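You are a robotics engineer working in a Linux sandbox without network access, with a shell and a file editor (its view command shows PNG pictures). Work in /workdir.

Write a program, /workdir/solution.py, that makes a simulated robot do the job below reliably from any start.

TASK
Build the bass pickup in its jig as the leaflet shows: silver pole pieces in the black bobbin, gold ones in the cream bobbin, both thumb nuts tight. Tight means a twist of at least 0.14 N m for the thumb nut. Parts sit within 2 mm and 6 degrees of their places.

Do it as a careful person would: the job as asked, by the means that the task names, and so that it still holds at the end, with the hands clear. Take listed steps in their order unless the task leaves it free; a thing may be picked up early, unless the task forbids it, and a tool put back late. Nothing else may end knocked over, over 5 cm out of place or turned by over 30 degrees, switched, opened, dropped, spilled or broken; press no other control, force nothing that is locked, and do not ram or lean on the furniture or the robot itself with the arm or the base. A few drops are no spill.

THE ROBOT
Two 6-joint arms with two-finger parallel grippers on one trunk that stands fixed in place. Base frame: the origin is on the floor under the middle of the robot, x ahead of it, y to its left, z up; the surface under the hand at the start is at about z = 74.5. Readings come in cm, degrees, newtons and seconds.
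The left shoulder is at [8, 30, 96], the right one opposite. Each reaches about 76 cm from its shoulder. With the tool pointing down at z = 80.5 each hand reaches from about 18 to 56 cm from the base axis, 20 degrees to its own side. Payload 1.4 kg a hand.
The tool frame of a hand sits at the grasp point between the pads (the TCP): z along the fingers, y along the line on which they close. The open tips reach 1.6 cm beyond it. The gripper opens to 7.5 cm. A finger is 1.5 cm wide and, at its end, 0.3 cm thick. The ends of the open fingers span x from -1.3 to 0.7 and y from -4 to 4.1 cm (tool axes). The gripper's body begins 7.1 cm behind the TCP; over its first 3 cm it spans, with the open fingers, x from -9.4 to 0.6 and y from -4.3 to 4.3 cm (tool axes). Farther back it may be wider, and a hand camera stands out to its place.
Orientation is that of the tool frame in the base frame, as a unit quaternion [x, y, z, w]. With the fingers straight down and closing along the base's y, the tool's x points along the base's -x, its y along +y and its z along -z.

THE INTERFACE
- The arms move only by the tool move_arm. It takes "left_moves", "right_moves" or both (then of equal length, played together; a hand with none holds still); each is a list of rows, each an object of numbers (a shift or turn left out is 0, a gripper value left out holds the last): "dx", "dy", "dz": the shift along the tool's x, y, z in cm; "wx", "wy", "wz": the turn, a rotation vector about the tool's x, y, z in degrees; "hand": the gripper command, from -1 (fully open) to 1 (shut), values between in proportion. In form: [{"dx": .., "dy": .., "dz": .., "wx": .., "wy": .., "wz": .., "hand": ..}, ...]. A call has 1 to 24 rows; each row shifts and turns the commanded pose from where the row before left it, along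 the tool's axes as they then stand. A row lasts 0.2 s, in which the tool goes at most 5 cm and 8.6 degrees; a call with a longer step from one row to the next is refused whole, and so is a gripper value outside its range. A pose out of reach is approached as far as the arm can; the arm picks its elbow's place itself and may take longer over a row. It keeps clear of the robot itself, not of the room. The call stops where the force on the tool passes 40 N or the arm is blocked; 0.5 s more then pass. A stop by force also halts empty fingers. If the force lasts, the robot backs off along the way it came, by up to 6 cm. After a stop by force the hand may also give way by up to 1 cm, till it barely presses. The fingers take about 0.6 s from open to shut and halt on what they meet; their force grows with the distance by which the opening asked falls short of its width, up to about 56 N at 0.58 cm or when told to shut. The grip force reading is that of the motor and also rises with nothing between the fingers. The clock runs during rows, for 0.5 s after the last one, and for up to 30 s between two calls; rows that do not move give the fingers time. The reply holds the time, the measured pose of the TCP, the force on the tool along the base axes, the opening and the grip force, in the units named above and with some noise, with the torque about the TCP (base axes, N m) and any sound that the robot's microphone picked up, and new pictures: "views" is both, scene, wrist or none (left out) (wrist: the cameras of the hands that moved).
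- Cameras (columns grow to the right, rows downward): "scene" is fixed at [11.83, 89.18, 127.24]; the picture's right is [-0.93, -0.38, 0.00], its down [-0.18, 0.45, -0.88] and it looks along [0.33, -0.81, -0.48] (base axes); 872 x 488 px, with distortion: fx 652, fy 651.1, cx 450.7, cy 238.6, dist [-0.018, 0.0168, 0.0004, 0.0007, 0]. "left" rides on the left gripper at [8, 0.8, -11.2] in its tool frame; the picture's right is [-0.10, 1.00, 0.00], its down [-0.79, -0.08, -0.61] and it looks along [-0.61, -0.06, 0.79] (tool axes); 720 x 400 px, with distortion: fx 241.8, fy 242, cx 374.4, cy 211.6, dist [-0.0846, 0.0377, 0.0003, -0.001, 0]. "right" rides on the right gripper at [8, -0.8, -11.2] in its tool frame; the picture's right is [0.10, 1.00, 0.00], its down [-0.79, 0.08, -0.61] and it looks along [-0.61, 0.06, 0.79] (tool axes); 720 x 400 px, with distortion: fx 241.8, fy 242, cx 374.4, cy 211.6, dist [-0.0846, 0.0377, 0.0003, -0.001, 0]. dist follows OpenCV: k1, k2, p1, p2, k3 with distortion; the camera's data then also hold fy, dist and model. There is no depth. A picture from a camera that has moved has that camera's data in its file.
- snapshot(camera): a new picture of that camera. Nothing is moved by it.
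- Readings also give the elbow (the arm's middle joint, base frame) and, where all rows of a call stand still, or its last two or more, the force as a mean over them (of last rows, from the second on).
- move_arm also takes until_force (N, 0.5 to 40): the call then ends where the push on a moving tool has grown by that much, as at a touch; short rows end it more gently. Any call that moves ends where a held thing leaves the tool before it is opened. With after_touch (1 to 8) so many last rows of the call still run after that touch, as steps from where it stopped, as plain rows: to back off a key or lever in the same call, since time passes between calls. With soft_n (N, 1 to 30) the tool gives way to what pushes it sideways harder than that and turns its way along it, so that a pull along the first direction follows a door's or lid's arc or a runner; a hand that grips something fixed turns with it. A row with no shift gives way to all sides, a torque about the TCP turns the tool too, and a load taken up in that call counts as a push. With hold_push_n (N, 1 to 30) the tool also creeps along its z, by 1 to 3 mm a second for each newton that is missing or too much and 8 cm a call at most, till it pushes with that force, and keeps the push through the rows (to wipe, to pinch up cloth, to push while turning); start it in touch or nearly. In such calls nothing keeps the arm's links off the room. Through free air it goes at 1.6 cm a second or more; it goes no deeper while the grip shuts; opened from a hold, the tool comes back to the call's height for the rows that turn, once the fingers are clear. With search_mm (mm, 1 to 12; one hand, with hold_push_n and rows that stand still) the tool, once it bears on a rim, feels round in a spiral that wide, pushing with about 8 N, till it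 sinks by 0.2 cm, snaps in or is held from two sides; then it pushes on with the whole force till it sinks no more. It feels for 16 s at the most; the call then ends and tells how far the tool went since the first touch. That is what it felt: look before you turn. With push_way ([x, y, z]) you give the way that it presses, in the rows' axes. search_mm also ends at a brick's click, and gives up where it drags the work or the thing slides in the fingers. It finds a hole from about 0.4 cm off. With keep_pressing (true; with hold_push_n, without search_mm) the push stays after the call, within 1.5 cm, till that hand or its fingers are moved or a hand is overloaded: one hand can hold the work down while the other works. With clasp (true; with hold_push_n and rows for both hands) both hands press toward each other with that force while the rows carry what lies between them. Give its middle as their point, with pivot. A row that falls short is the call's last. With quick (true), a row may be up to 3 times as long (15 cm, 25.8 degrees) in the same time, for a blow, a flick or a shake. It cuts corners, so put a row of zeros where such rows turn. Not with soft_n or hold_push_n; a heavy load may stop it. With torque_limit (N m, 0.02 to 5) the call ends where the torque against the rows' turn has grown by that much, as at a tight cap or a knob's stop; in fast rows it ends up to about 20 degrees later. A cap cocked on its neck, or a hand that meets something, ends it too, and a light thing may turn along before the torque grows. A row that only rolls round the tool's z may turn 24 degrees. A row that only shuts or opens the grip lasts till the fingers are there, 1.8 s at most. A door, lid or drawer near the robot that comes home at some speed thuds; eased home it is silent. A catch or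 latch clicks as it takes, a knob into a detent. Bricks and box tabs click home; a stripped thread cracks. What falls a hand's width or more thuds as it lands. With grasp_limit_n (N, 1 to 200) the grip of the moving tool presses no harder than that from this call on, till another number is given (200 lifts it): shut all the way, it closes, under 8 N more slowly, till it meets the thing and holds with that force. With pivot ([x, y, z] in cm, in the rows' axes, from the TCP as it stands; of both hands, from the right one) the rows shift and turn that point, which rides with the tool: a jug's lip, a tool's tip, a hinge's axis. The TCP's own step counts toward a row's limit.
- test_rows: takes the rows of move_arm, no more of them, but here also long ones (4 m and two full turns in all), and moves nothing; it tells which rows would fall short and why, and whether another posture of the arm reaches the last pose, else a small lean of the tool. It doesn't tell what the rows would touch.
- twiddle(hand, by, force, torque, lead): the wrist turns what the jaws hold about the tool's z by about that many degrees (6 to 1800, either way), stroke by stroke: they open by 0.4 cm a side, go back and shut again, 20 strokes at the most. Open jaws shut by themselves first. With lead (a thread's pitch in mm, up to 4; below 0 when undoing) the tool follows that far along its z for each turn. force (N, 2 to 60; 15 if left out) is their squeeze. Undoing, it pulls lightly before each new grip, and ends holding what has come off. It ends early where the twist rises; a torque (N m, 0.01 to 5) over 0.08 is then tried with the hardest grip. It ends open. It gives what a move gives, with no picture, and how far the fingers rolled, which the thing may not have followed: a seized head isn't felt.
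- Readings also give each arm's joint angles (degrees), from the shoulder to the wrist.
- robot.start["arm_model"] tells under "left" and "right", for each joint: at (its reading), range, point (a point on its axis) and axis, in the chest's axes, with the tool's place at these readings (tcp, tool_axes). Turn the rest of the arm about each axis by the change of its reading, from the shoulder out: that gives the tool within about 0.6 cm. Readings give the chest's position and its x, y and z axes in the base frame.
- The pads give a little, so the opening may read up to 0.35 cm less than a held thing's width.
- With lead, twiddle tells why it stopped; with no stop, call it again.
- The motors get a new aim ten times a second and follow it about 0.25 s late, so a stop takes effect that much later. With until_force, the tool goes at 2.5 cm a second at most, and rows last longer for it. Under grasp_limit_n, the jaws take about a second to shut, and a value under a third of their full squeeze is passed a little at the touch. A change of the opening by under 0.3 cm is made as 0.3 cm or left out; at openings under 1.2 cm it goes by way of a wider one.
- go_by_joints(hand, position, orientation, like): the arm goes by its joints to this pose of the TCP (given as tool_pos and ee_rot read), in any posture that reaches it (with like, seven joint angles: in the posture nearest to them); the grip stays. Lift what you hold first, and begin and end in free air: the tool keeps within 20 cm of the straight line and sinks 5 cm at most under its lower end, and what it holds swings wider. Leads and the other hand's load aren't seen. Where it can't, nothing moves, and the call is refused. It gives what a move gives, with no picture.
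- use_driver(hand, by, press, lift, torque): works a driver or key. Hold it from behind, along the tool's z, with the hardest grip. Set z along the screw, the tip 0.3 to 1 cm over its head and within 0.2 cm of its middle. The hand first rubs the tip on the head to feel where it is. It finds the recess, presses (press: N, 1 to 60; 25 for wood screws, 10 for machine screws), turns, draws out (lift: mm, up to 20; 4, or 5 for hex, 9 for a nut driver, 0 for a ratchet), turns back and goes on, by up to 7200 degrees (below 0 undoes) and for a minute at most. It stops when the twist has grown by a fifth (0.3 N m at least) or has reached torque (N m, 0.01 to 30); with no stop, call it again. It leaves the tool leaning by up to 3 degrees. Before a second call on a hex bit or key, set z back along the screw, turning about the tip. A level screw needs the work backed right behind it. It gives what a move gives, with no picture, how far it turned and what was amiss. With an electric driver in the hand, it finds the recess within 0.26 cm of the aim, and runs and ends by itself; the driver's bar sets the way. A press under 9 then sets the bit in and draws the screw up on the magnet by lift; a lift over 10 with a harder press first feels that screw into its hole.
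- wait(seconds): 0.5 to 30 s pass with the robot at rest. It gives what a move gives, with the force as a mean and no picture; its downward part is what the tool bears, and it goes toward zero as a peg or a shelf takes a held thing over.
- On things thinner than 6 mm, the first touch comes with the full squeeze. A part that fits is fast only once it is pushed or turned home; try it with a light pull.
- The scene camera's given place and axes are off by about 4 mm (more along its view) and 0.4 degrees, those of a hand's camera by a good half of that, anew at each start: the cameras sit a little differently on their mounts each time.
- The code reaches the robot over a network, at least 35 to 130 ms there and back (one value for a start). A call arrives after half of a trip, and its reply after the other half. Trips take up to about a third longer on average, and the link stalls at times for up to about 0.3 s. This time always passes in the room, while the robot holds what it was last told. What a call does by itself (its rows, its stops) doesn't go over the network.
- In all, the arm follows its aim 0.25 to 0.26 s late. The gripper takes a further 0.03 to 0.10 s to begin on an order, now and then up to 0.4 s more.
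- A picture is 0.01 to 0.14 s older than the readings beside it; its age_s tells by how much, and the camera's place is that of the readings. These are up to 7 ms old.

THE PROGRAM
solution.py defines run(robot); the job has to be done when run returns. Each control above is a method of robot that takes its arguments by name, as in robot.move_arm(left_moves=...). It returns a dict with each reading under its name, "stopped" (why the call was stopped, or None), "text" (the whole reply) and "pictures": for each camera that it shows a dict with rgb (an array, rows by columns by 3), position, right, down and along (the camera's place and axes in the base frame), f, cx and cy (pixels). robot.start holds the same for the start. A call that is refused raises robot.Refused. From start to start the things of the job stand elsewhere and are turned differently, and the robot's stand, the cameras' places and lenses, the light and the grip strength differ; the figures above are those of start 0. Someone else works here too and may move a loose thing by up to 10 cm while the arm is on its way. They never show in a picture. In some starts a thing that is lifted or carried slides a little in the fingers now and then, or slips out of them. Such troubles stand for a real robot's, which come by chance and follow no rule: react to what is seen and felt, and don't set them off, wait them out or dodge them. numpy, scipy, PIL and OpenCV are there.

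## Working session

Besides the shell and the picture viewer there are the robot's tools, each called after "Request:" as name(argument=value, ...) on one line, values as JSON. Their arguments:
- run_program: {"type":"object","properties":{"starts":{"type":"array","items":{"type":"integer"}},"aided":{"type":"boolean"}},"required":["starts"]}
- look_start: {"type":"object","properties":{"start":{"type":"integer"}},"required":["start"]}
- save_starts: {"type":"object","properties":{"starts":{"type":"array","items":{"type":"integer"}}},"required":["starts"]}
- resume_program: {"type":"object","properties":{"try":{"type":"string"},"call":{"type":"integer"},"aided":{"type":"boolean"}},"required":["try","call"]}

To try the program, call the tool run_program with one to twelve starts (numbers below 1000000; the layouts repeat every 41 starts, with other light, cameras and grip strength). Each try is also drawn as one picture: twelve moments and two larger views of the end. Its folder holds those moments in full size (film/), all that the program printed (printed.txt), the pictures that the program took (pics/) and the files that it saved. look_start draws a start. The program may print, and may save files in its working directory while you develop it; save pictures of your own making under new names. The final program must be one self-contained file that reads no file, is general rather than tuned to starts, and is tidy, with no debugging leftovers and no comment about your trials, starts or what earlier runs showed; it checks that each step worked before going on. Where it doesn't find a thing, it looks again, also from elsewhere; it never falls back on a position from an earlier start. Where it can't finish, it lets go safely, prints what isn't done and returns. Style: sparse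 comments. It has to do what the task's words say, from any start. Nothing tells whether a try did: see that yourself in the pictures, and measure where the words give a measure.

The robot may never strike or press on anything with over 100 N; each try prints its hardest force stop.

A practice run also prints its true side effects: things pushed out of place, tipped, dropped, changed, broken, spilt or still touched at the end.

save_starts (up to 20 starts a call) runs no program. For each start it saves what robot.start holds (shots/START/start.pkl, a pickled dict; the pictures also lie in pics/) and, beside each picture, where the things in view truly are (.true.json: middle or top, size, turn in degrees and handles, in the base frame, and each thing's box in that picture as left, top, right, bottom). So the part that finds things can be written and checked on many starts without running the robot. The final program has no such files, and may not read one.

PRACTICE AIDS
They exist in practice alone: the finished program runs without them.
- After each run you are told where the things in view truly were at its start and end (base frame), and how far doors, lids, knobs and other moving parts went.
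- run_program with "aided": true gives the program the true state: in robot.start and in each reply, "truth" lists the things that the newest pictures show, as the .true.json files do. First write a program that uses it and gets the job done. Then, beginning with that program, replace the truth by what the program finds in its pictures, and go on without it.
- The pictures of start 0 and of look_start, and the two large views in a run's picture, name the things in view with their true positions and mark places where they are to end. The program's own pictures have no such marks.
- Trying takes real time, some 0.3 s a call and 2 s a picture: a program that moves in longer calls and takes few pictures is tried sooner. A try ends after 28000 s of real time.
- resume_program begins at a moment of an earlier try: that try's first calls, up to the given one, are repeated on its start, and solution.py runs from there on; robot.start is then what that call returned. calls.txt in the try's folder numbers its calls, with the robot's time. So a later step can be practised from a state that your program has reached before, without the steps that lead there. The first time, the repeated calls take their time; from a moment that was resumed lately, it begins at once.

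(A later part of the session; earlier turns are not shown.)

```bash
cd /workdir; cat src/room.py src/kin.py src/arm.py
```

```text
from shapes import *


def raised(T, dz):
    return frame(None, (0, 0, dz)) @ T


# Sections of a finger: z, back edge, thickness.
FINGER_SECTIONS = [(1.6, -0.6, 0.3), (1.2, -0.9, 0.34), (0.8, -1.25, 0.4), (0.4, -1.6, 0.46), (0.0, -1.9, 0.52), (-0.6, -2.4, 0.62),
                   (-1.3, -3.05, 0.75), (-2.3, -3.9, 1.1), (-3.3, -5.0, 1.5), (-4.2, -6.2, 1.85), (-5.5, -9.4, 2.4)]
SECTIONS, FINGER_CORNER = np.array(FINGER_SECTIONS).T, np.array([0.65, 0, 1.6])
FINGER_POINTS = np.array([(x, y, z) for z, back, thick in FINGER_SECTIONS for x in np.linspace(0.65, back, 4)
                          for y in (0.0, 0.3 + (thick - 0.3) * (1 - 0.6 * (0.65 - x) / (0.65 - back)))])
TIP_POINTS = np.r_[[(x, s * np.interp(-z, -SECTIONS[0], SECTIONS[2]), z) for z in 1.6 - np.linspace(0, 1.6, 22) ** 2 for s in (1, -1)
                    for x in (0.65, np.interp(-z, -SECTIONS[0], SECTIONS[1]))],
                   lattice(np.linspace(-0.6, 0.65, 12), (-0.3, 0.3), [1.6]), lattice((-0.6, 0.65), np.linspace(-0.3, 0.3, 7), [1.6])]
BODY_POINTS = np.concatenate([lattice(np.linspace(-9.4, 0.7, 6), np.linspace(-4.3, 4.3, 6), [-7.0, -10.0]),
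                              lattice([-14.0, -9.0, -4.4, -1.4], [-3.0, 0.0, 3.0], [-14.0, -17.0, -20.0]),
                              lattice([7.4, 9.6], [-1.9, 0.0, 1.9], [-10.2, -13.2]), lattice([2.0, 3.5, 5.0, 6.5], [0.0], [-11.0])])


def finger_points(*widths):
    return np.concatenate([(FINGER_POINTS + [0, w / 2, 0]) * [1, s, 1] for w in set(widths) for s in (1, -1)])


POSTS = [((-1.0, y - 7, 70.0), (13.0, y + 7, 104.0)) for y in (30, -30)]


def support(x, y):
    """The height of the table, the board and its fittings."""
    z = np.full(np.shape(x), TABLE, np.float32)
    for lo, hi in [BOARD] + RACKS + [JIG, JIG_RIM]:
        z[(x > lo[0]) & (x < hi[0]) & (y > lo[1]) & (y < hi[1])] = hi[2]
    return z


class Room:
    """Height maps of all that the hands must keep clear of, grown sideways by each of MARGINS."""

    CELL, CORNER, MARGINS = 0.125, np.array([-60.0, -75.0]), (0.14, 0.4, 1.0)

    def __init__(self, board):
        x, y = np.meshgrid(*(np.arange(c, -c, self.CELL) for c in self.CORNER), indexing="ij")
        bx, by = move(board, np.stack([x, y, 0 * x], -1)).transpose(2, 0, 1)[:2]
        leaflet = np.clip(2.0 * (x - 17.6) + TABLE, TABLE, 27.0) * (np.abs(y) < 33)
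        shirt = np.clip(3.0 * (14.0 - np.hypot(x - 1.0, y - 53.0)) + TABLE, TABLE, 9.0)
        beam = np.where((bx < BEAM[1][0]) & (np.abs(by) < BEAM[1][1]), BEAM[1][2] - FELT_HEIGHT, TABLE)
        posts = np.where((np.hypot(bx - 6, np.abs(by) - 30) < 6.5) | (np.hypot(bx + 4, by) < 6), 50.0, TABLE)
        piano = np.where((y < -58) & (x > -6), 30.0, TABLE)
        self.fixed = np.float32(np.max([support(x, y), np.where(leaflet > 0, leaflet, TABLE), shirt, beam, posts, piano], 0))
        self.update([])

    def update(self, things):
        z = self.fixed.copy()
        for shape, T in things:
            for solid in shape.solids:
                P = move(T, solid.points)
                cells = np.int32(np.round((P[:, 1::-1] - self.CORNER[::-1]) / self.CELL))
                lo = np.maximum(cells.min(0), 0)
                patch = z[lo[1]:cells[:, 1].max() + 1, lo[0]:cells[:, 0].max() + 1]
                if patch.size:
                    mask = cv2.fillConvexPoly(np.zeros(patch.shape, np.uint8), cv2.convexHull(cells - lo), 1) > 0
                    patch[mask] = np.maximum(patch[mask], P[:, 2].max())
        sizes = [2 * round(m / self.CELL) + 1 for m in self.MARGINS]
        self.maps = [cv2.dilate(z, cv2.getStructuringElement(cv2.MORPH_ELLIPSE, (n, n))) for n in sizes]

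    def gaps(self, T, P, levels):
        """For poses T, the least height of the points P over the maps of these levels."""
        W = P @ np.swapaxes(T[..., :3, :3], -1, -2) + T[..., None, :3, 3]
        cell = np.clip(np.rint((W[..., :2] - self.CORNER) / self.CELL).astype(int), 0, np.array(self.fixed.shape) - 1)
        return [(W[..., 2] - self.maps[k][cell[..., 0], cell[..., 1]]).min(-1) for k in levels]

    def crowding(self, T, width, spare, least=0.04):
        """What it costs that hands at poses T, shut on this width or opened by spare, are near something; inf if they touch."""
        tight, = self.gaps(T, finger_points(width, width + spare), [0])
        easy, = self.gaps(T, finger_points(width + 2 * spare), [1])
        body, = self.gaps(T, BODY_POINTS, [2])
        return np.where((tight > least) & (body > 0.6 + 2 * least), 1.0 * (easy < 0) + np.maximum(0.2 - tight, 0) * 3 + np.maximum(2 - body, 0), np.inf)

    def clearance(self, T, width, load=None):
        return self.gaps(T, np.concatenate([finger_points(width), BODY_POINTS] + ([] if load is None else [load])), [2])[0]
import math

import cv2
import numpy as np
from scipy.spatial.transform import Rotation

note = print  # dev
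SIDE = {"left": 1.0, "right": -1.0}
UPPER, FORE, FORE_BEND = 26.4, math.hypot(24.5, 6.0), math.degrees(math.atan2(6.0, 24.5))
DOWN = np.diag([-1.0, 1.0, -1.0])
JOINT_LOW, JOINT_HIGH = np.array([-100, -80, 21, -86, -80, -115]), np.array([100, 114, 168, 86, 80, 115])
JOINT_AXES, LONGEST = (2, 1, 1, 1, 0, 2), 51.4


def rot(v):
    return cv2.Rodrigues(np.radians(np.asarray(v, float)))[0]


def rotvec(R):
    return np.degrees(Rotation.from_matrix(R).as_rotvec())


def frame(R=None, p=(0, 0, 0)):
    T = np.eye(4)
    if R is not None:
        T[:3, :3] = R
    T[:3, 3] = p
    return T


def inv(T):
    return frame(T[:3, :3].T, -T[:3, :3].T @ T[:3, 3])


def tool(yaw=0.0, lean=0.0, side=0.0):
    """Tool axes: fingers down, leaned forward about y, sideways about x, then turned about the vertical."""
    return rot([0, 0, yaw]) @ rot([side, 0, 0]) @ rot([0, -lean, 0]) @ DOWN


def joints(hand, T):
    """Joint angles (yaw, shoulder, elbow, pitch, wag, roll) and the stretch of the arm."""
    R, p = T[..., :3, :3], T[..., :3, 3]
    z = R[..., 2]
    w = p - 4.4 * R[..., 0] - 16.63 * z - [6.0, 30.0 * SIDE[hand], 96.0]
    a = np.arctan2(w[..., 1], w[..., 0])
    out = np.stack([np.cos(a), np.sin(a), 0 * a], -1)
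    lat = np.stack([-np.sin(a), np.cos(a), 0 * a], -1)
    pitch = np.arctan2((z * out).sum(-1), -z[..., 2])
    wag = np.arcsin(np.clip((z * lat).sum(-1), -1, 1))
    r = np.hypot(w[..., 0], w[..., 1]) - 2.0 - 7.4 * np.sin(pitch)
    h = w[..., 2] + 7.4 * np.cos(pitch)
    d = np.hypot(r, h)
    dc = np.clip(d, 2.0, LONGEST + 0.17)
    bend = np.degrees(np.arccos((dc ** 2 - UPPER ** 2 - FORE ** 2) / (2 * UPPER * FORE)))
    shoulder = np.degrees(np.arctan2(r, h) - np.arccos((dc ** 2 + UPPER ** 2 - FORE ** 2) / (2 * UPPER * dc)))
    elbow = bend + FORE_BEND
    wrist = 180.0 - shoulder - elbow - np.degrees(pitch)
    fwd = out * np.cos(pitch)[..., None] + np.sin(pitch)[..., None] * [0, 0, 1.0]
    roll = np.arctan2(-(R[..., 1] * fwd).sum(-1), -(R[..., 0] * fwd).sum(-1))
    return np.stack([np.degrees(a), shoulder, elbow, wrist, np.degrees(wag), np.degrees(roll)], -1), d


def hinge(axis, angle, at):
    """Poses that stand at a place and are turned by angles about one axis."""
    T, i, j = np.zeros(np.shape(angle) + (4, 4)), (axis + 1) % 3, (axis + 2) % 3
    T[..., axis, axis] = T[..., 3, 3] = 1
    T[..., i, i] = T[..., j, j] = np.cos(np.radians(angle))
    T[..., j, i] = np.sin(np.radians(angle))
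    T[..., i, j], T[..., :3, 3] = -T[..., j, i], at
    return T


def forward(hand, q, links=False):
    """The tool's pose at joint angles q."""
    angles, T, chain = np.subtract(q, [0, 0, 90, 90, 0, 0]), np.eye(4), []
    for k, at in enumerate([(6.0, 30.0 * SIDE[hand], 96.0), (2, 0, 0), (0, 0, 26.4), (24.5, 0, 6), (0, 0, -7.4), (0, 0, 0)]):
        T = T @ hinge(JOINT_AXES[k], angles[..., k], at)
        chain.append(T)
    T = T @ frame(DOWN, (-4.4, 0, -16.63))
    return (T, chain) if links else T
from board import *

# A finger's outline as its camera sees it (tool axes, y from the pad outward).
FINGER = np.array([(0.825, 1.664, -4.2), (0.74, 0.629, -1.481), (0.717, 0.16, 1.219), (0.602, -0.055, 1.29), (-0.379, -0.072, 1.24),
                   (-1.572, -0.094, -0.206), (-3.648, 0.045, -2.523)])
SMALLEST_STEP = np.array([0.03, 0.04, 0.06, 0.08, 0.1, 0.3])
JITTER = np.array([0.05, 0.1, 0.08, 0.12, 0.12, 0.15])
INCHING_LEAD = np.array([0.9, 0.55, 0.5, 0.65, 0.6, 0.9])
FULL_OPENING = 7.5
BEAM = ((-20.0, -44.5, 70.0), (14.6, 44.5, 86.6))
HAND_CORNERS = np.r_[lattice([7.4, 10.7], [-2.1, 2.1], [-10.3, -13.2]), lattice([-9.4, 0.7], [-6.5, 6.5], [-5.5, -10.0])]


def finger_edges(width):
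    out = []
    for s in (1, -1):
        Y = (FINGER + [0, width / 2, 0]) * [1, s, 1]
        ways = [(0, s, 0)] * 2 + [(0.6, 0, 0.8)] + [(0, -s, 0)] * 3
        out += [segment(a, b, way, 0.25) for a, b, way in zip(Y, Y[1:], ways)]
    return np.concatenate(out)


def finger_border(inner, outer):
    top = inner.max(-1)
    return (np.ptp(inner, axis=-1) < 0.3 * top + 8) & (top < 110) & (outer.sum(-1) > 1.25 * inner.sum(-1))


def gravity_torques(hand, q):
    T, chain = forward(hand, q, True)
    p = [link[:3, 3] for link in chain]
    masses = [((p[1] + p[2]) / 2, 1.3, 1), ((p[2] + p[3]) / 2, 1.0, 2), (p[4], 0.7, 3), (move(T, [-4.4, 0, -11]), 0.9, 5)]
    return np.array([sum(np.cross(c - p[j], [0, 0, -0.0981 * m]) @ chain[j][:3, JOINT_AXES[j]] for c, m, last in masses if j <= last)
                     for j in range(6)])


def twist(T, origin):
    """The turn and shift, in outer axes, that take origin to T."""
    return np.r_[rotvec(T[:3, :3] @ origin[:3, :3].T), T[:3, 3] - origin[:3, 3]]


class Arm:
    """One arm. A Kalman filter learns from the pictures where the hand truly is for given readings.

    Its state: base (6), joint zeros (6), joint sag (6), joint play (6), camera mount (6), passing joint errors (6), zoom.
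    """

    def __init__(self, robot, hand, board):
        self.robot, self.hand, self.board = robot, hand, board
        self.shoulder = move(inv(board), (6.0, 30.0 * SIDE[hand], 0))[:2]
        self.q, self.slack = None, np.zeros(6)
        self.passing = np.array([0.12, 0.12, 0.15, 0.2, 0.25, 0.25])
        self.x = np.r_[np.zeros(12), 0, 0.1, 0.1, 0.7, 0.7, 0, np.zeros(19)]
        self.P = np.diag(np.r_[0.2, 0.2, 0.5, 0.8, 0.8, 0.4, [2.5] * 6, 0, 0.1, 0.15, 0.5, 0.8, 0, 0.1, 0.03, 0.03, 0.05, 0.15, 0.15,
                               [0.4] * 3, [0.4] * 3, self.passing, 0.7] ** 2)
        self.take(robot.start)
        self.command, self.lag, self.sag = None, np.array([0.27, 0.95, 0.52, 0.5, 0.53, 0.4]), np.array([0, -0.15, -0.13, 0, 0, 0])
        self.given_mount = inv(self.read) @ View(robot.start["pictures"][hand]).given
        self.mount, self.mount_spread = self.given_mount.copy(), np.diag([0.15, 0.15, 0.15, 0.45, 0.25, 0.5, 0.001]) ** 2

    def take(self, reply):
        self.reply, self.width = reply, reply[self.hand + "_grip_width"]
        s, a = SIDE[self.hand], reply[self.hand + "_joint angles"]
        q = np.array([-s * a[0], a[1], a[3], a[4], s * (a[5] - 90), s * a[6]])
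        T, chain = forward(self.hand, q, True)
        J = np.radians([np.cross(link[:3, k], T[:3, 3] - link[:3, 3]) for link, k in zip(chain, JOINT_AXES)]).T
        q = q + J.T @ np.linalg.solve(J @ J.T + 0.04 * np.eye(3), reply[self.hand + "_tool_pos"] - T[:3, 3])
        self.read = forward(self.hand, q)
        if self.q is not None:
            self.slack = np.clip(self.slack + (q - self.q) / 0.25, -1, 1)
            keep = np.ones(37)
            keep[30:36] = np.exp(-np.linalg.norm(q - self.q) / 40 - np.abs(q - self.q).clip(0, 1) / 8)
            self.x, self.P = self.x * keep, self.P * np.outer(keep, keep)
            self.P[30:36, 30:36] += np.diag(self.passing ** 2 * (1 - keep[30:36] ** 2))
        self.q = q

    def joint_errors(self, x, torques):
        return x[6:12] + x[12:18] * torques + x[18:24] * self.slack + x[30:36]

    def camera_at(self, q, x=None, torques=None):
        x = self.x if x is None else x
        T = forward(self.hand, q + self.joint_errors(x, gravity_torques(self.hand, q) if torques is None else torques))
        return frame(rot(x[:3]), x[3:6]) @ inv(self.board) @ T @ self.given_mount @ frame(rot(x[24:27]), x[27:30])

    def tool_at(self, q):
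        return self.camera_at(q) @ inv(self.mount)

    @property
    def pose(self):
        return self.tool_at(self.q)

    def true_joints(self, T):
        x = self.x
        hand = self.mount @ inv(self.given_mount @ frame(rot(x[24:27]), x[27:30]))
        return joints(self.hand, self.board @ inv(frame(rot(x[:3]), x[3:6])) @ T @ hand)

    def joints_for(self, T):
        """The readings at which the tool is truly at T."""
        q = true = self.true_joints(T)[0]
        for _ in range(3):
            q = true - self.joint_errors(self.x, gravity_torques(self.hand, q))
        return np.clip(q, JOINT_LOW - 1, JOINT_HIGH + 1)

    def strain(self, T):
        """How awkward the arm's posture is with the tool at these poses; inf where it cannot get."""
        q, stretch = self.true_joints(T)
        q = q - self.joint_errors(self.x, gravity_torques(self.hand, [0, 45, 70, 45, 0, 0]))
        spares = np.minimum(q - JOINT_LOW, JOINT_HIGH - q)
        spare = spares[..., [0, 1, 3, 4, 5]].min(-1)
        cost = np.maximum(stretch - 45.5, 0) ** 2 / 6 + np.maximum(1 - spare / 12, 0) ** 2 * 2 + np.maximum(q[..., 2] - 140, 0) / 15
        fine = (stretch < LONGEST) & (spares.min(-1) > 0)
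        P = placed(forward(self.hand, q[fine]), HAND_CORNERS)
        fine[fine] = np.maximum(P - BEAM[1], BEAM[0] - P).max(-1).min(-1) > 1.7
        return np.where(fine, cost, np.inf)

    def look(self, picture=None):
        """Takes a picture and learns the hand's place from the board in it."""
        view = View(picture or self.robot.snapshot(camera=self.hand)["pictures"][self.hand])
        torques = gravity_torques(self.hand, self.q)
        view.T, view.f = self.camera_at(self.q), view.f * (1 + self.x[36] / 100)
        H = np.zeros((7, 37))
        H[:6] = np.stack([twist(self.camera_at(self.q, self.x + d, torques), view.T) for d in 0.01 * np.eye(37)], 1) / 0.01
        H[6, 36] = 1
        S = H @ self.P @ H.T + np.diag([0.03, 0.03, 0.03, 0.01, 0.01, 0.01, 0.01]) ** 2
        doubt = math.sqrt(np.trace(S[:3, :3])) * 4.2 + math.sqrt(np.trace(S[3:6, 3:6])) * 10
        change, spread, view.agree = fit_camera(view, S, max(2 * doubt, 10))
        view.spread, view.change = spread, change
        K = self.P @ H.T @ np.linalg.inv(S)
        self.x, self.P = self.x + K @ change, self.P - K @ (S - spread) @ K.T
        left = twist(view.T, self.camera_at(self.q))
        self.x = self.x + K @ np.r_[left, 0]
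        if self.width > FULL_OPENING - 0.1:
            self.find_fingers(view)
        view.tool = view.T @ inv(self.mount)
        view.hands = [(view.tool, self.width)]
        return view

    def find_fingers(self, view):
        def measure(view, reach):
            E = finger_edges(self.width)
            uv, n, ok = in_picture(view, E)
            off, contrast = seek(view, uv, n, reach, finger_border)
            ok &= contrast > 0
            return E[ok, 0], (uv + off[:, None] * n)[ok], n[ok]

        seen, zoom, view.T = view.T, view.f, self.mount
        _, spread, agree = fit_camera(view, self.mount_spread, 60 * math.sqrt(self.mount_spread[5, 5]), measure)
        if agree > 45:
            self.mount, self.mount_spread = view.T, spread + np.diag([0.01] * 6 + [0]) ** 2
        view.T, view.f = seen, zoom

    def play(self, commands, openings={}, **options):
        """Sends commanded poses (base frame) as rows, with openings by their numbers. Gives the reason if the call was stopped.

        The robot keeps two decimals of a row, so the command is followed in those too.
        """
        rows, last = [], self.command
        for number, T in enumerate(commands):
            start, d = last, twist(T, last)
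            n = max(1, math.ceil(max(np.linalg.norm(d[:3]) / 8.3, np.linalg.norm(d[3:]) / 4.8)))
            for k in range(n):
                step = inv(last) @ shifted(start, d * (k + 1) / n)
                row = np.r_[step[:3, 3], rotvec(step[:3, :3])].round(2)
                rows.append(dict(zip(("dx", "dy", "dz", "wx", "wy", "wz"), row.tolist())))
                last = last @ frame(rot(row[3:]), row[:3])
            if number in openings:
                rows[-1]["hand"] = float(np.clip(1 - 2 * openings[number] / FULL_OPENING, -1, 1))
        for k in range(0, len(rows), 24):
            self.take(self.robot.move_arm(**{self.hand + "_moves": rows[k:k + 24]}, **options))
            if self.reply["stopped"]:
                stopped = self.reply["stopped"]
                self.sync()
                return stopped
        self.command = last
        return None

    def sync(self):
        """Makes the commanded pose known again."""
        self.command = self.read
        try:
            self.take(self.robot.go_by_joints(hand=self.hand, position=self.read[:3, 3].tolist(),
                                              orientation=Rotation.from_matrix(self.read[:3, :3]).as_quat().tolist()))
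        except self.robot.Refused as refusal:
            print("Refused:", refusal)

    def drag(self, q):
        """How far each joint trails its command; the shoulder's friction grows with its load."""
        return self.lag * [1, 0.3 + 0.078 * abs(gravity_torques(self.hand, q)[1]), 1, 1, 1, 1]

    def follow(self, path, free=True, **options):
        """Leads the joints through the readings in path, each commanded ahead by what its friction holds it back."""
        lead = np.clip((joints(self.hand, self.command)[0] - self.q - self.sag) / self.drag(self.q), -1, 1)
        lead = np.where(np.abs(path[-1] - self.q) < SMALLEST_STEP, 0, lead)
        commands, last, start = [], self.q, self.q
        for q in path:
            lead, last = np.clip(lead + (q - last) / SMALLEST_STEP * 2 * (np.abs(np.array(path) - start).max(0) > SMALLEST_STEP), -1, 1), q
            commands.append(forward(self.hand, q + lead * self.drag(q) + self.sag))
        stopped = self.play(commands, **options)
        if free and not stopped and np.linalg.norm(twist(forward(self.hand, last), self.read)[3:]) > 0.6:
            note("  short", last - self.q, self.q)
            self.sync()
            return "the arm fell short" if np.abs(last - self.q).max() > 4 else None
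        if free and not stopped and last[2] > 50:
            short = np.clip(last - self.q, -0.5, 0.5) * (np.abs(lead) > 0.99) * (np.abs(self.q - start) > 1.0)
            self.lag, self.sag = np.clip(self.lag + 0.1 * short * lead, 0.1, 2.0), self.sag + 0.08 * short
        return stopped

    def line(self, T, step=1.5, **options):
        start = self.pose
        d = twist(T, start)
        n = max(1, math.ceil(max(np.linalg.norm(d[:3]) / (4 * step), np.linalg.norm(d[3:]) / step)))
        return self.follow([self.joints_for(shifted(start, d * k / n)) for k in range(1, n + 1)], **options)

    def sunk(self, q, point, height):
        """The joints q with the shoulder turned till a point of the tool is at this height."""
        q, step = q.copy(), np.array([0, 0.1, 0, 0, 0, 0])
        for _ in range(2):
            a, b = (move(self.tool_at(p), point)[2] for p in (q, q + step))
            q += step * (height - a) / (b - a)
        return q

    def sink(self, point, height):
        """Moves by the shoulder alone, so that the other joints stay where their friction holds them."""
        goal = self.sunk(self.q, point, height)
        n = 1 + int(abs(move(self.pose, point)[2] - height) / 0.3)
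        return self.follow([self.q + (goal - self.q) * (k + 1) / n for k in range(n)], free=False)

    def aim(self, points, goals, tolerance=0.04, tries=10):
        """Inches a few joints till sinking will bring the points of the tool onto their goals. Gives the miss that is left."""
        points, goals = np.atleast_2d(points), np.atleast_2d(goals)
        middle, height, extra = points.mean(0), goals[:, 2].mean(), np.zeros(6)

        def entry(q):
            return move(self.tool_at(self.sunk(q, middle, height)), points)[:, :2].ravel()

        for k in range(tries + 1):
            for more in (0.0, 0.2, 0.4):
                if not 0.15 < move(self.pose, middle)[2] - height < 1.0:
                    self.sink(middle, height + 0.5 + more)
            miss = goals[:, :2].ravel() - entry(self.q)
            worst = np.linalg.norm(miss.reshape(-1, 2), axis=1).max()
            if worst < tolerance or k == tries:
                return worst
            J = np.stack([entry(self.q + 0.1 * step) - entry(self.q) for step in np.eye(6)], 1) / 0.1
            rise = np.array([move(self.tool_at(self.q + 0.1 * step) - self.pose, middle)[2] for step in np.eye(6)]) / 0.1
            lever, plans = np.linalg.norm(J, axis=0) / math.sqrt(len(points)), []
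            for chosen in ([5, 2], [5, 3], [0, 2], [0, 3], [5, 0]) if len(points) == 1 else ([0, 2, 5], [0, 3, 5], [0, 2, 4], [0, 3, 4]):
                d = np.zeros(6)
                d[chosen] = np.linalg.lstsq(J[:, chosen], miss, rcond=None)[0]
                d *= np.abs(d) * lever > 0.6 * tolerance
                plans.append((np.linalg.norm(miss - J @ d) + (d != 0) @ (JITTER * lever) + 0.2 * abs(rise @ d) + 0.02 * np.abs(d).sum(), d))
            d, before = min(plans, key=lambda plan: plan[0])[1], self.q
            command = self.q + self.sag + d + np.sign(d) * (INCHING_LEAD + extra) * self.drag(self.q)
            command[1] -= 0.4 * (k % 2)
            self.play([forward(self.hand, command)])
            extra = np.where((self.q - before) * d < 0.3 * d ** 2, extra + 0.2, 0)
            note("    aim %.2f" % worst, d, self.q - before)

    def grip(self, width, force=200):
        return self.play([self.command], {0: width}, grasp_limit_n=force)
```

```bash
cd /workdir; ls runs | sed 's/_start.*//' | sort | uniq -c | tail -45 | tr '\n' ' '; echo; grep -H "left the tool\|slipped" runs/0[4-7]*/log.txt runs/073*/printed.txt | grep -v '!!' | cut -c1-120; df -h /workdir | tail -1
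```

```text
      2 029       1 030       1 031       1 032       1 033       1 034       1 035       1 036       1 037       1 038       1 039       1 040       1 041       1 042       1 043       1 044       1 045       3 046       1 047       1 048       1 049       1 050       1 051       1 052       4 053       1 054       1 055       4 056       4 057       8 058       6 059       6 060       8 061      12 062      12 063       1 064      12 065       1 066      12 067       1 068      11 069       4 070      12 071       1 072      12 073 
runs/053_start2/log.txt:Trying again: stopped in row 4 (right hand): the held thing left the tool; the commanded pose is
runs/056_start24/log.txt:Trying again: stopped in row 12 (left hand): the held thing left the tool; the commanded pose i
runs/058_start1/log.txt:Trying again: stopped in row 13 (right hand): the held thing left the tool; the commanded pose i
runs/058_start21/log.txt:Trying again: stopped in row 11 (left hand): the held thing left the tool; the commanded pose i
runs/058_start36/log.txt:Trying again: stopped in row 13 (right hand): the held thing left the tool; the commanded pose 
runs/060_start19/log.txt:Trying again: stopped in row 9 (left hand): the held thing left the tool; the commanded pose is
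runs/061_start45/log.txt:Trying again: stopped in row 1 (right hand): the held thing left the tool; the commanded pose i
runs/063_start112/log.txt:Trying again: stopped in row 4 (left hand): the held thing left the tool; the commanded pose i
runs/063_start147/log.txt:Trying again: the part slipped out
runs/063_start147/log.txt:Trying again: stopped in row 3 (left hand): the held thing left the tool; the commanded pose i
runs/064_start112/log.txt:Trying again: stopped in row 4 (left hand): the held thing left the tool; the commanded pose i
runs/069_start168/log.txt:Trying again: stopped in row 3 (left hand): the held thing left the tool; the commanded pose i
runs/069_start183/log.txt:Trying again: stopped in row 8 (left hand): the held thing left the tool; the commanded pose i
runs/071_start238/log.txt:Trying again: stopped in row 20 (right hand): the held thing left the tool; the commanded pose
runs/071_start252/log.txt:Trying again: stopped in row 3 (right hand): the held thing left the tool; the commanded pose 
runs/073_start1020/printed.txt:Trying again: stopped in row 10 (right hand): the held thing left the tool; the commanded
/dev/vda        252G   27G   55G  33% /
```

```bash
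cd /workdir; for f in 053_start2 056_start24 058_start1 058_start21 058_start36 060_start19 061_start45 063_start112 063_start147 069_start168 069_start183 071_start238 071_start252; do echo "== $f"; awk '/^>>>/{s=$0} /^route/{r=$0} /Trying again.*(left the tool|slipped)/{print s; print substr(r,1,150); print substr(p,1,120); n=1} n&&/^(found|  refit)/{print substr($0,1,140); n=0} !/^!!/{p=$0}' runs/$f/log.txt; done; ls runs/*/log.txt | xargs grep -l DONE | wc -l
```

```text
== 053_start2
>>> cream bobbin
route bobbin [-25.64   0.38  -0.22] right cost 0.8 direct 0.8 to [0.62 0.45 3.92] [-0.17 -0.04  0.98] G [  0. -25.   0.] [-0.39  0.    2.01]
carry cost [0.37]
found bobbin [-26.34   0.35  -0.26] [ 0.04 -0.04  1.  ] 0.77 TRUE[ 0.04 -0.05 -0.04] t0 y-47 #102
== 056_start24
>>> 1 0
route bobbin [-21.12  40.8   -0.27] left cost 1.3 direct 1.3 start 0.6 to [0.9  0.34 3.33] [0. 0. 1.] G [  0. -40.   0.] [-0.6   0.    1.89]
carry cost [0.6]
found bobbin [-1.43 24.44  1.12] [ 0.9   0.43 -0.01] -0.05 TRUE[ 0.03 -0.04 -0.02] t90 y25 #97
== 058_start1
>>> thumb nut 1
route nut [ -0.32 -16.49   1.49] right cost 0.0 direct 0.0 start 0.0 to [ 0.01 -6.17  4.5 ] [ 0. -0.  1.] G [ 0. 10.  0.] [0.18 0.   1.98]
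  stroke 88 33 [0.01, 0.06, -0.02] [4.1, -1.9, -1.5] 0.0 34.1 [ 0.05 -0.05 -0.04] [32.31  1.47  1.11  0.07] (array([-0.0
  refit nut share 0.56 [-0.05  0.07 -0.   -0.01 -0.03 -0.  ] [316] TRUE[-0.04  0.04  0.  ] t0 y-48 #975
== 058_start21
>>> thumb nut 2
route nut [-10.5   -6.66   0.95] left cost 1.0 direct 1.0 start 0.5 to [0.05 6.11 4.49] [ 0. -0.  1.] G [ 0. 50.  0.] [0.8  0.   1.87]
  stroke 80 33 [0.01, -0.05, 0.02] [0.1, -0.3, -1.0] 0.0 45.8 [ 0.09  0.05 -0.08] [30.42  0.39 -1.17  0.74] (array([0. ,
  refit nut share 0.40 [ 0.    0.06 -0.03 -0.05  0.03 -0.  ] [287] TRUE[ 0.04 -0.05  0.  ] t0 y-67 #1071
== 058_start36
>>> thumb nut 1
route nut [-8.56 -6.38  1.48] right cost 0.0 direct 0.0 start 0.0 to [ 0.02 -6.17  4.48] [0. 0. 1.] G [  0. -15.   0.] [-0.27  0.    1.71]
  stroke 86 69 [0.02, 0.05, 0.0] [0.2, -1.0, -0.4] 0.0 37.9 [-0.1  -0.07 -0.06] [33.79  1.4   0.95  0.06] (array([-0.07,
  refit nut share 0.53 [-0.04  0.07  0.01 -0.01 -0.04 -0.  ] [322] TRUE[-0.06  0.04  0.  ] t0 y31 #1250
== 060_start19
>>> cream bobbin
route bobbin [11.35 36.32 -0.28] left cost 4.5 direct inf start 1.6 to [-22.54  19.17  -0.25] [0. 0. 1.] G [  0. -35.   0.] [-0.53  0.    1.93]
carry cost [0.3]
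== 061_start45
>>> thumb nut 1
route nut [-15.8   -0.98   0.09] right cost 6.3 direct 6.3 start 1.1 to [-0.02 -6.15  4.5 ] [-0.  0.  1.] G [ 0. 50.  0.] [0.8  0.   1.87]
carry cost [6.47]
found nut [-15.49  -0.78   0.05] [-0.86  0.48  0.16] 0.00 TRUE[-0.01 -0.02  0.05] t80 y-70 #811
== 063_start112
>>> thumb nut 2
route nut [-9.43 -7.17  0.94] left cost 0.9 direct 0.9 start 0.5 to [0.02 6.11 4.5 ] [ 0. -0.  1.] G [ 0. 50.  0.] [0.8  0.   1.37]
carry cost [0.42]
found nut [-11.68  -3.56   1.5 ] [-0. -0. -1.] 0.00 TRUE[-0.12 -0.04 -0.  ] t180 y40 #788
== 063_start147
>>> black bobbin
route bobbin [-17.03   8.38  -0.29] left cost 1.9 direct 1.9 start 1.3 to [-1.47  0.48  4.06] [ 0.17 -0.05  0.98] G [  0. -45.   0.] [-0.67  0.    1.8
  in hand [ 0.72 -0.03  1.71] [-0.7   0.   -0.71]
found bobbin [-17.07   8.34  -0.29] [ 0.02 -0.    1.  ] -0.77 TRUE[-0.03 -0.04 -0.01] t0 y3 #168
>>> thumb nut 2
route nut [-23.23  -0.51   0.02] left cost 1.2 direct 1.2 start 0.5 to [0.01 6.12 4.49] [-0.  0.  1.] G [ 0. 50.  0.] [0.8  0.   1.37]
  in hand [-0.55 -0.01  1.63] [ 0.77 -0.01 -0.64]
found nut [-23.62  -0.36   0.06] [-0.5   0.85  0.18] 0.00 TRUE[0.02 0.06 0.04] t80 y-44 #985
== 069_start168
>>> cream bobbin
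route bobbin [14.62 36.64 -0.24] left cost 7.9 direct 7.9 start 7.0 to [0.89 0.5  4.06] [ 0.17 -0.05  0.98] G [  0. -54.   0.] [-0.78  0.    1.72]
  in hand [0.86 0.03 1.51] [-0.81 -0.   -0.59]
found bobbin [14.38 36.51 -0.25] [0.05 0.01 1.  ] 0.72 TRUE[-0.08 -0.01 -0.05] t0 y15 #136
== 069_start183
>>> cream bobbin
route bobbin [14.73 33.   -0.25] left cost 5.4 direct 5.5 start 1.6 to [-22.62   3.13  -0.25] [0. 0. 1.] G [  0. -49.   0.] [-0.72  0.    1.79]
carry cost [1.03]
found bobbin [ 8.32 22.02  0.69] [ 0.02 -0.01  1.  ] 1.01 TRUE[-0.02 -0.12 -0.09] t0 y-34 #120
== 071_start238
>>> thumb nut 1
route nut [-23.1  -11.58   0.04] right cost 5.1 direct 5.1 start 1.4 to [ 0.03 -6.15  4.5 ] [-0.  0.  1.] G [ 0. 40.  0.] [0.73 0.   1.5 ]
carry cost [3.59]
  refit nut share 0.09 [ 0.05  0.07 -0.54  0.17 -0.04  0.  ] [213, 380] TRUE[-4.63  1.18 -6.87] t0 y8 #777
== 071_start252
>>> thumb nut 2
route nut [ -9.16 -35.47   0.14] right cost 4.7 direct inf start 0.0 to [-20.   -14.14   0.07] [-0.49  0.85  0.18] G [ -0. -95.  -0.] [-1.05  0.    0.
  in hand [0.96 0.02 0.52] [-1.    0.01  0.08]
found nut [ -9.32 -35.38   0.03] [0.61 0.78 0.17] 0.00 TRUE[-0.38 -0.02  0.07] t80 y-88 #1051
45
```

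```bash
cd /workdir; cat tmp/ed.py; cat src/dbg.py; cat tmp/sv.py; cat src/board.py | head -40; python - <<'E'
import cv2,numpy as np
ims=[]
for n,(x,y) in ((650,(360,200)),(653,(250,80)),(659,(310,120)),(667,(385,105)),(633,(370,110)),(637,(370,130))):
    im=cv2.imread(f'runs/073_start1020/pics/{n}_right.png'); im=cv2.copyMakeBorder(im,100,100,100,100,0)[y:y+200,x-20:x+220]
    ims.append(cv2.resize(np.uint8(255*(im/255.)**0.5),None,fx=2.5,fy=2.5,interpolation=cv2.INTER_CUBIC))
cv2.imwrite('tmp/m.png',np.vstack([np.hstack(ims[:3]),np.hstack(ims[3:])]))
E
```

```text
def sub(f,a,b,n=1):
    f='/workdir/src/'+f; s=open(f).read(); assert a in s,(f,a); open(f,'w').write(s.replace(a,b,n))
def between(f,a,b,new):
    f='/workdir/src/'+f; s=open(f).read(); i=s.index(a); j=s.index(b,i) if b else len(s); open(f,'w').write(s[:i]+new+s[j:])
from shapes import *
from mont import *
np.set_printoptions(precision=2,suppress=True,linewidth=220)
def overlay(view,items,centre,half=3.0,size=240,others=(),g=.7,raw=False):
    """zoomed crop round a world point with the model edges drawn"""
    c=view.project(np.array(centre,float)); r=half*view.f[0]/np.linalg.norm(np.array(centre)-view.T[:3,3]); k=size/(2*r)
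    M=np.array([[k,0,size/2-k*c[0]],[0,k,size/2-k*c[1]]])
    im=cv2.warpAffine(view.rgb[...,::-1],M,(size,size),flags=cv2.INTER_CUBIC); im=(255*(im/255.)**g).astype(np.uint8)
    if not raw:
      for shape,T in items:
        for a in visible_edges(shape,T,view,others)[1]:
            p=M@np.r_[a,1]
            if abs(p).max()<2000: cv2.circle(im,tuple(np.int32(p*8)),8,(255,0,255),-1,cv2.LINE_AA,3)
    return im
def ang(T):
    return np.r_[T[:3,3],rotvec(T[:3,:3])]
SH={'wound bobbin':BOBBIN,'pole piece':POLE,'thumb nut':NUT,'bass pickup cover':COVER}
def true_board(items):
    b=[t for t in items if t['name']=='pickup kit board'][0]
    return frame(rot([0,0,b['yaw']+90]),(*b['centre'][:2],75.4))
def truth_of(V):
    seen={}; B=true_board([t for v in V for t in v.truth])
    for v in V:
        for t in v.truth:
            if t['name'] in SH:
                c=np.array(t['centre']); k=[k for k in seen if k[0]==t['name'] and np.linalg.norm(np.array(k[1])-c)<.8]
                seen[k[0] if k else (t['name'],tuple(c))]=t
    return [(SH[t['name']],move(inv(B),t['centre']),t['tilt']) for t in seen.values()]
import sys; sys.path.insert(0,'/workdir/src')
from xp import *
# sv.py run centre half cols calls...
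run=sys.argv[1]; c=eval(sys.argv[2]); half=float(sys.argv[3]); cols=int(sys.argv[4])
mont([overlay(loadv('/workdir/runs/%s/v%04d.view'%(run,int(k)))[0],[],c,half,1320//cols if cols>2 else 500,raw=True) for k in sys.argv[5:]],cols,labels=sys.argv[5:])
from edges import *

# The work frame lies on the felt in the middle of the board, with x toward the leaflet.
FELT_HEIGHT, TABLE, PLATE = 75.4, -0.9, 2.3
BOARD = ((-13.5, -31.0, TABLE), (13.5, 31.0, 0.0))
RACKS = [((-7.5, 11.5, 0.0), (-4.5, 28.5, 0.8)), ((-7.5, -29.1, 0.0), (-4.5, -11.5, 0.8))]
JIG, JIG_RIM = ((-4.41, -8.52, 0.0), (4.41, 8.52, 2.05)), ((-4.02, -8.03, 1.6), (4.02, 8.03, PLATE))
FELT, LABEL = ((-13.09, -30.6, -0.2), (13.09, 30.6, 0.0)), rectangle(-13.02, -11.19, -7.5, 7.5, 0.0)
RACK_HOLES = np.concatenate([circle((-6.0, s * (14 + 4.2 * k), 0.8), 0.516, 10) for s in (1, -1) for k in range(4)])


def board_edges(view, reach):
    """Points of the board's model, and the places and normals of their edges in the picture."""
    eye = view.T[:3, 3]
    E = np.concatenate([box_outline(eye, *FELT, 0.0, 0.6) * [[1], [1], [-1]], LABEL, box_outline(eye, *RACKS[0]), box_outline(eye, *RACKS[1]),
                        box_outline(eye, *JIG, 0.28, 0.25), box_outline(eye, *JIG_RIM, 0.0, 0.25)])
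    beyond = E[:, 0] + 0.15 * E[:, 2]
    E = E[~np.any([hits_box(eye, beyond, lo, hi, 5) for lo, hi in RACKS + [JIG, JIG_RIM]], 0)]
    found = []
    for edges, gate in [(E, felt_border)] + [(RACK_HOLES, hole_border)] * (reach < 5):
        uv, n, ok = in_picture(view, edges)
        if ok.any():
            off, contrast = seek(view, uv[ok], n[ok], reach, gate)
            found.append(np.c_[edges[ok, 0], uv[ok] + off[:, None] * n[ok], n[ok]][contrast > 0])
    found = np.concatenate(found) if found else np.zeros((0, 7))
    return found[:, :3], found[:, 3:5], found[:, 5:]


def shifted(T, x):
    return frame(rot(x[:3]) @ T[:3, :3], T[:3, 3] + x[3:6])


def fit_camera(view, spread, reach, measure=board_edges):
    """Moves the view onto the measured edges. Gives the change (turn, shift, zoom), its covariance and the edges that agree."""
    start, zoom, prior = view.T, view.f, np.linalg.inv(spread)
    x, H, agree = np.zeros(7), prior, 0

    def place(x):
        view.T, view.f = shifted(start, x), zoom * (1 + x[6] / 100)
```

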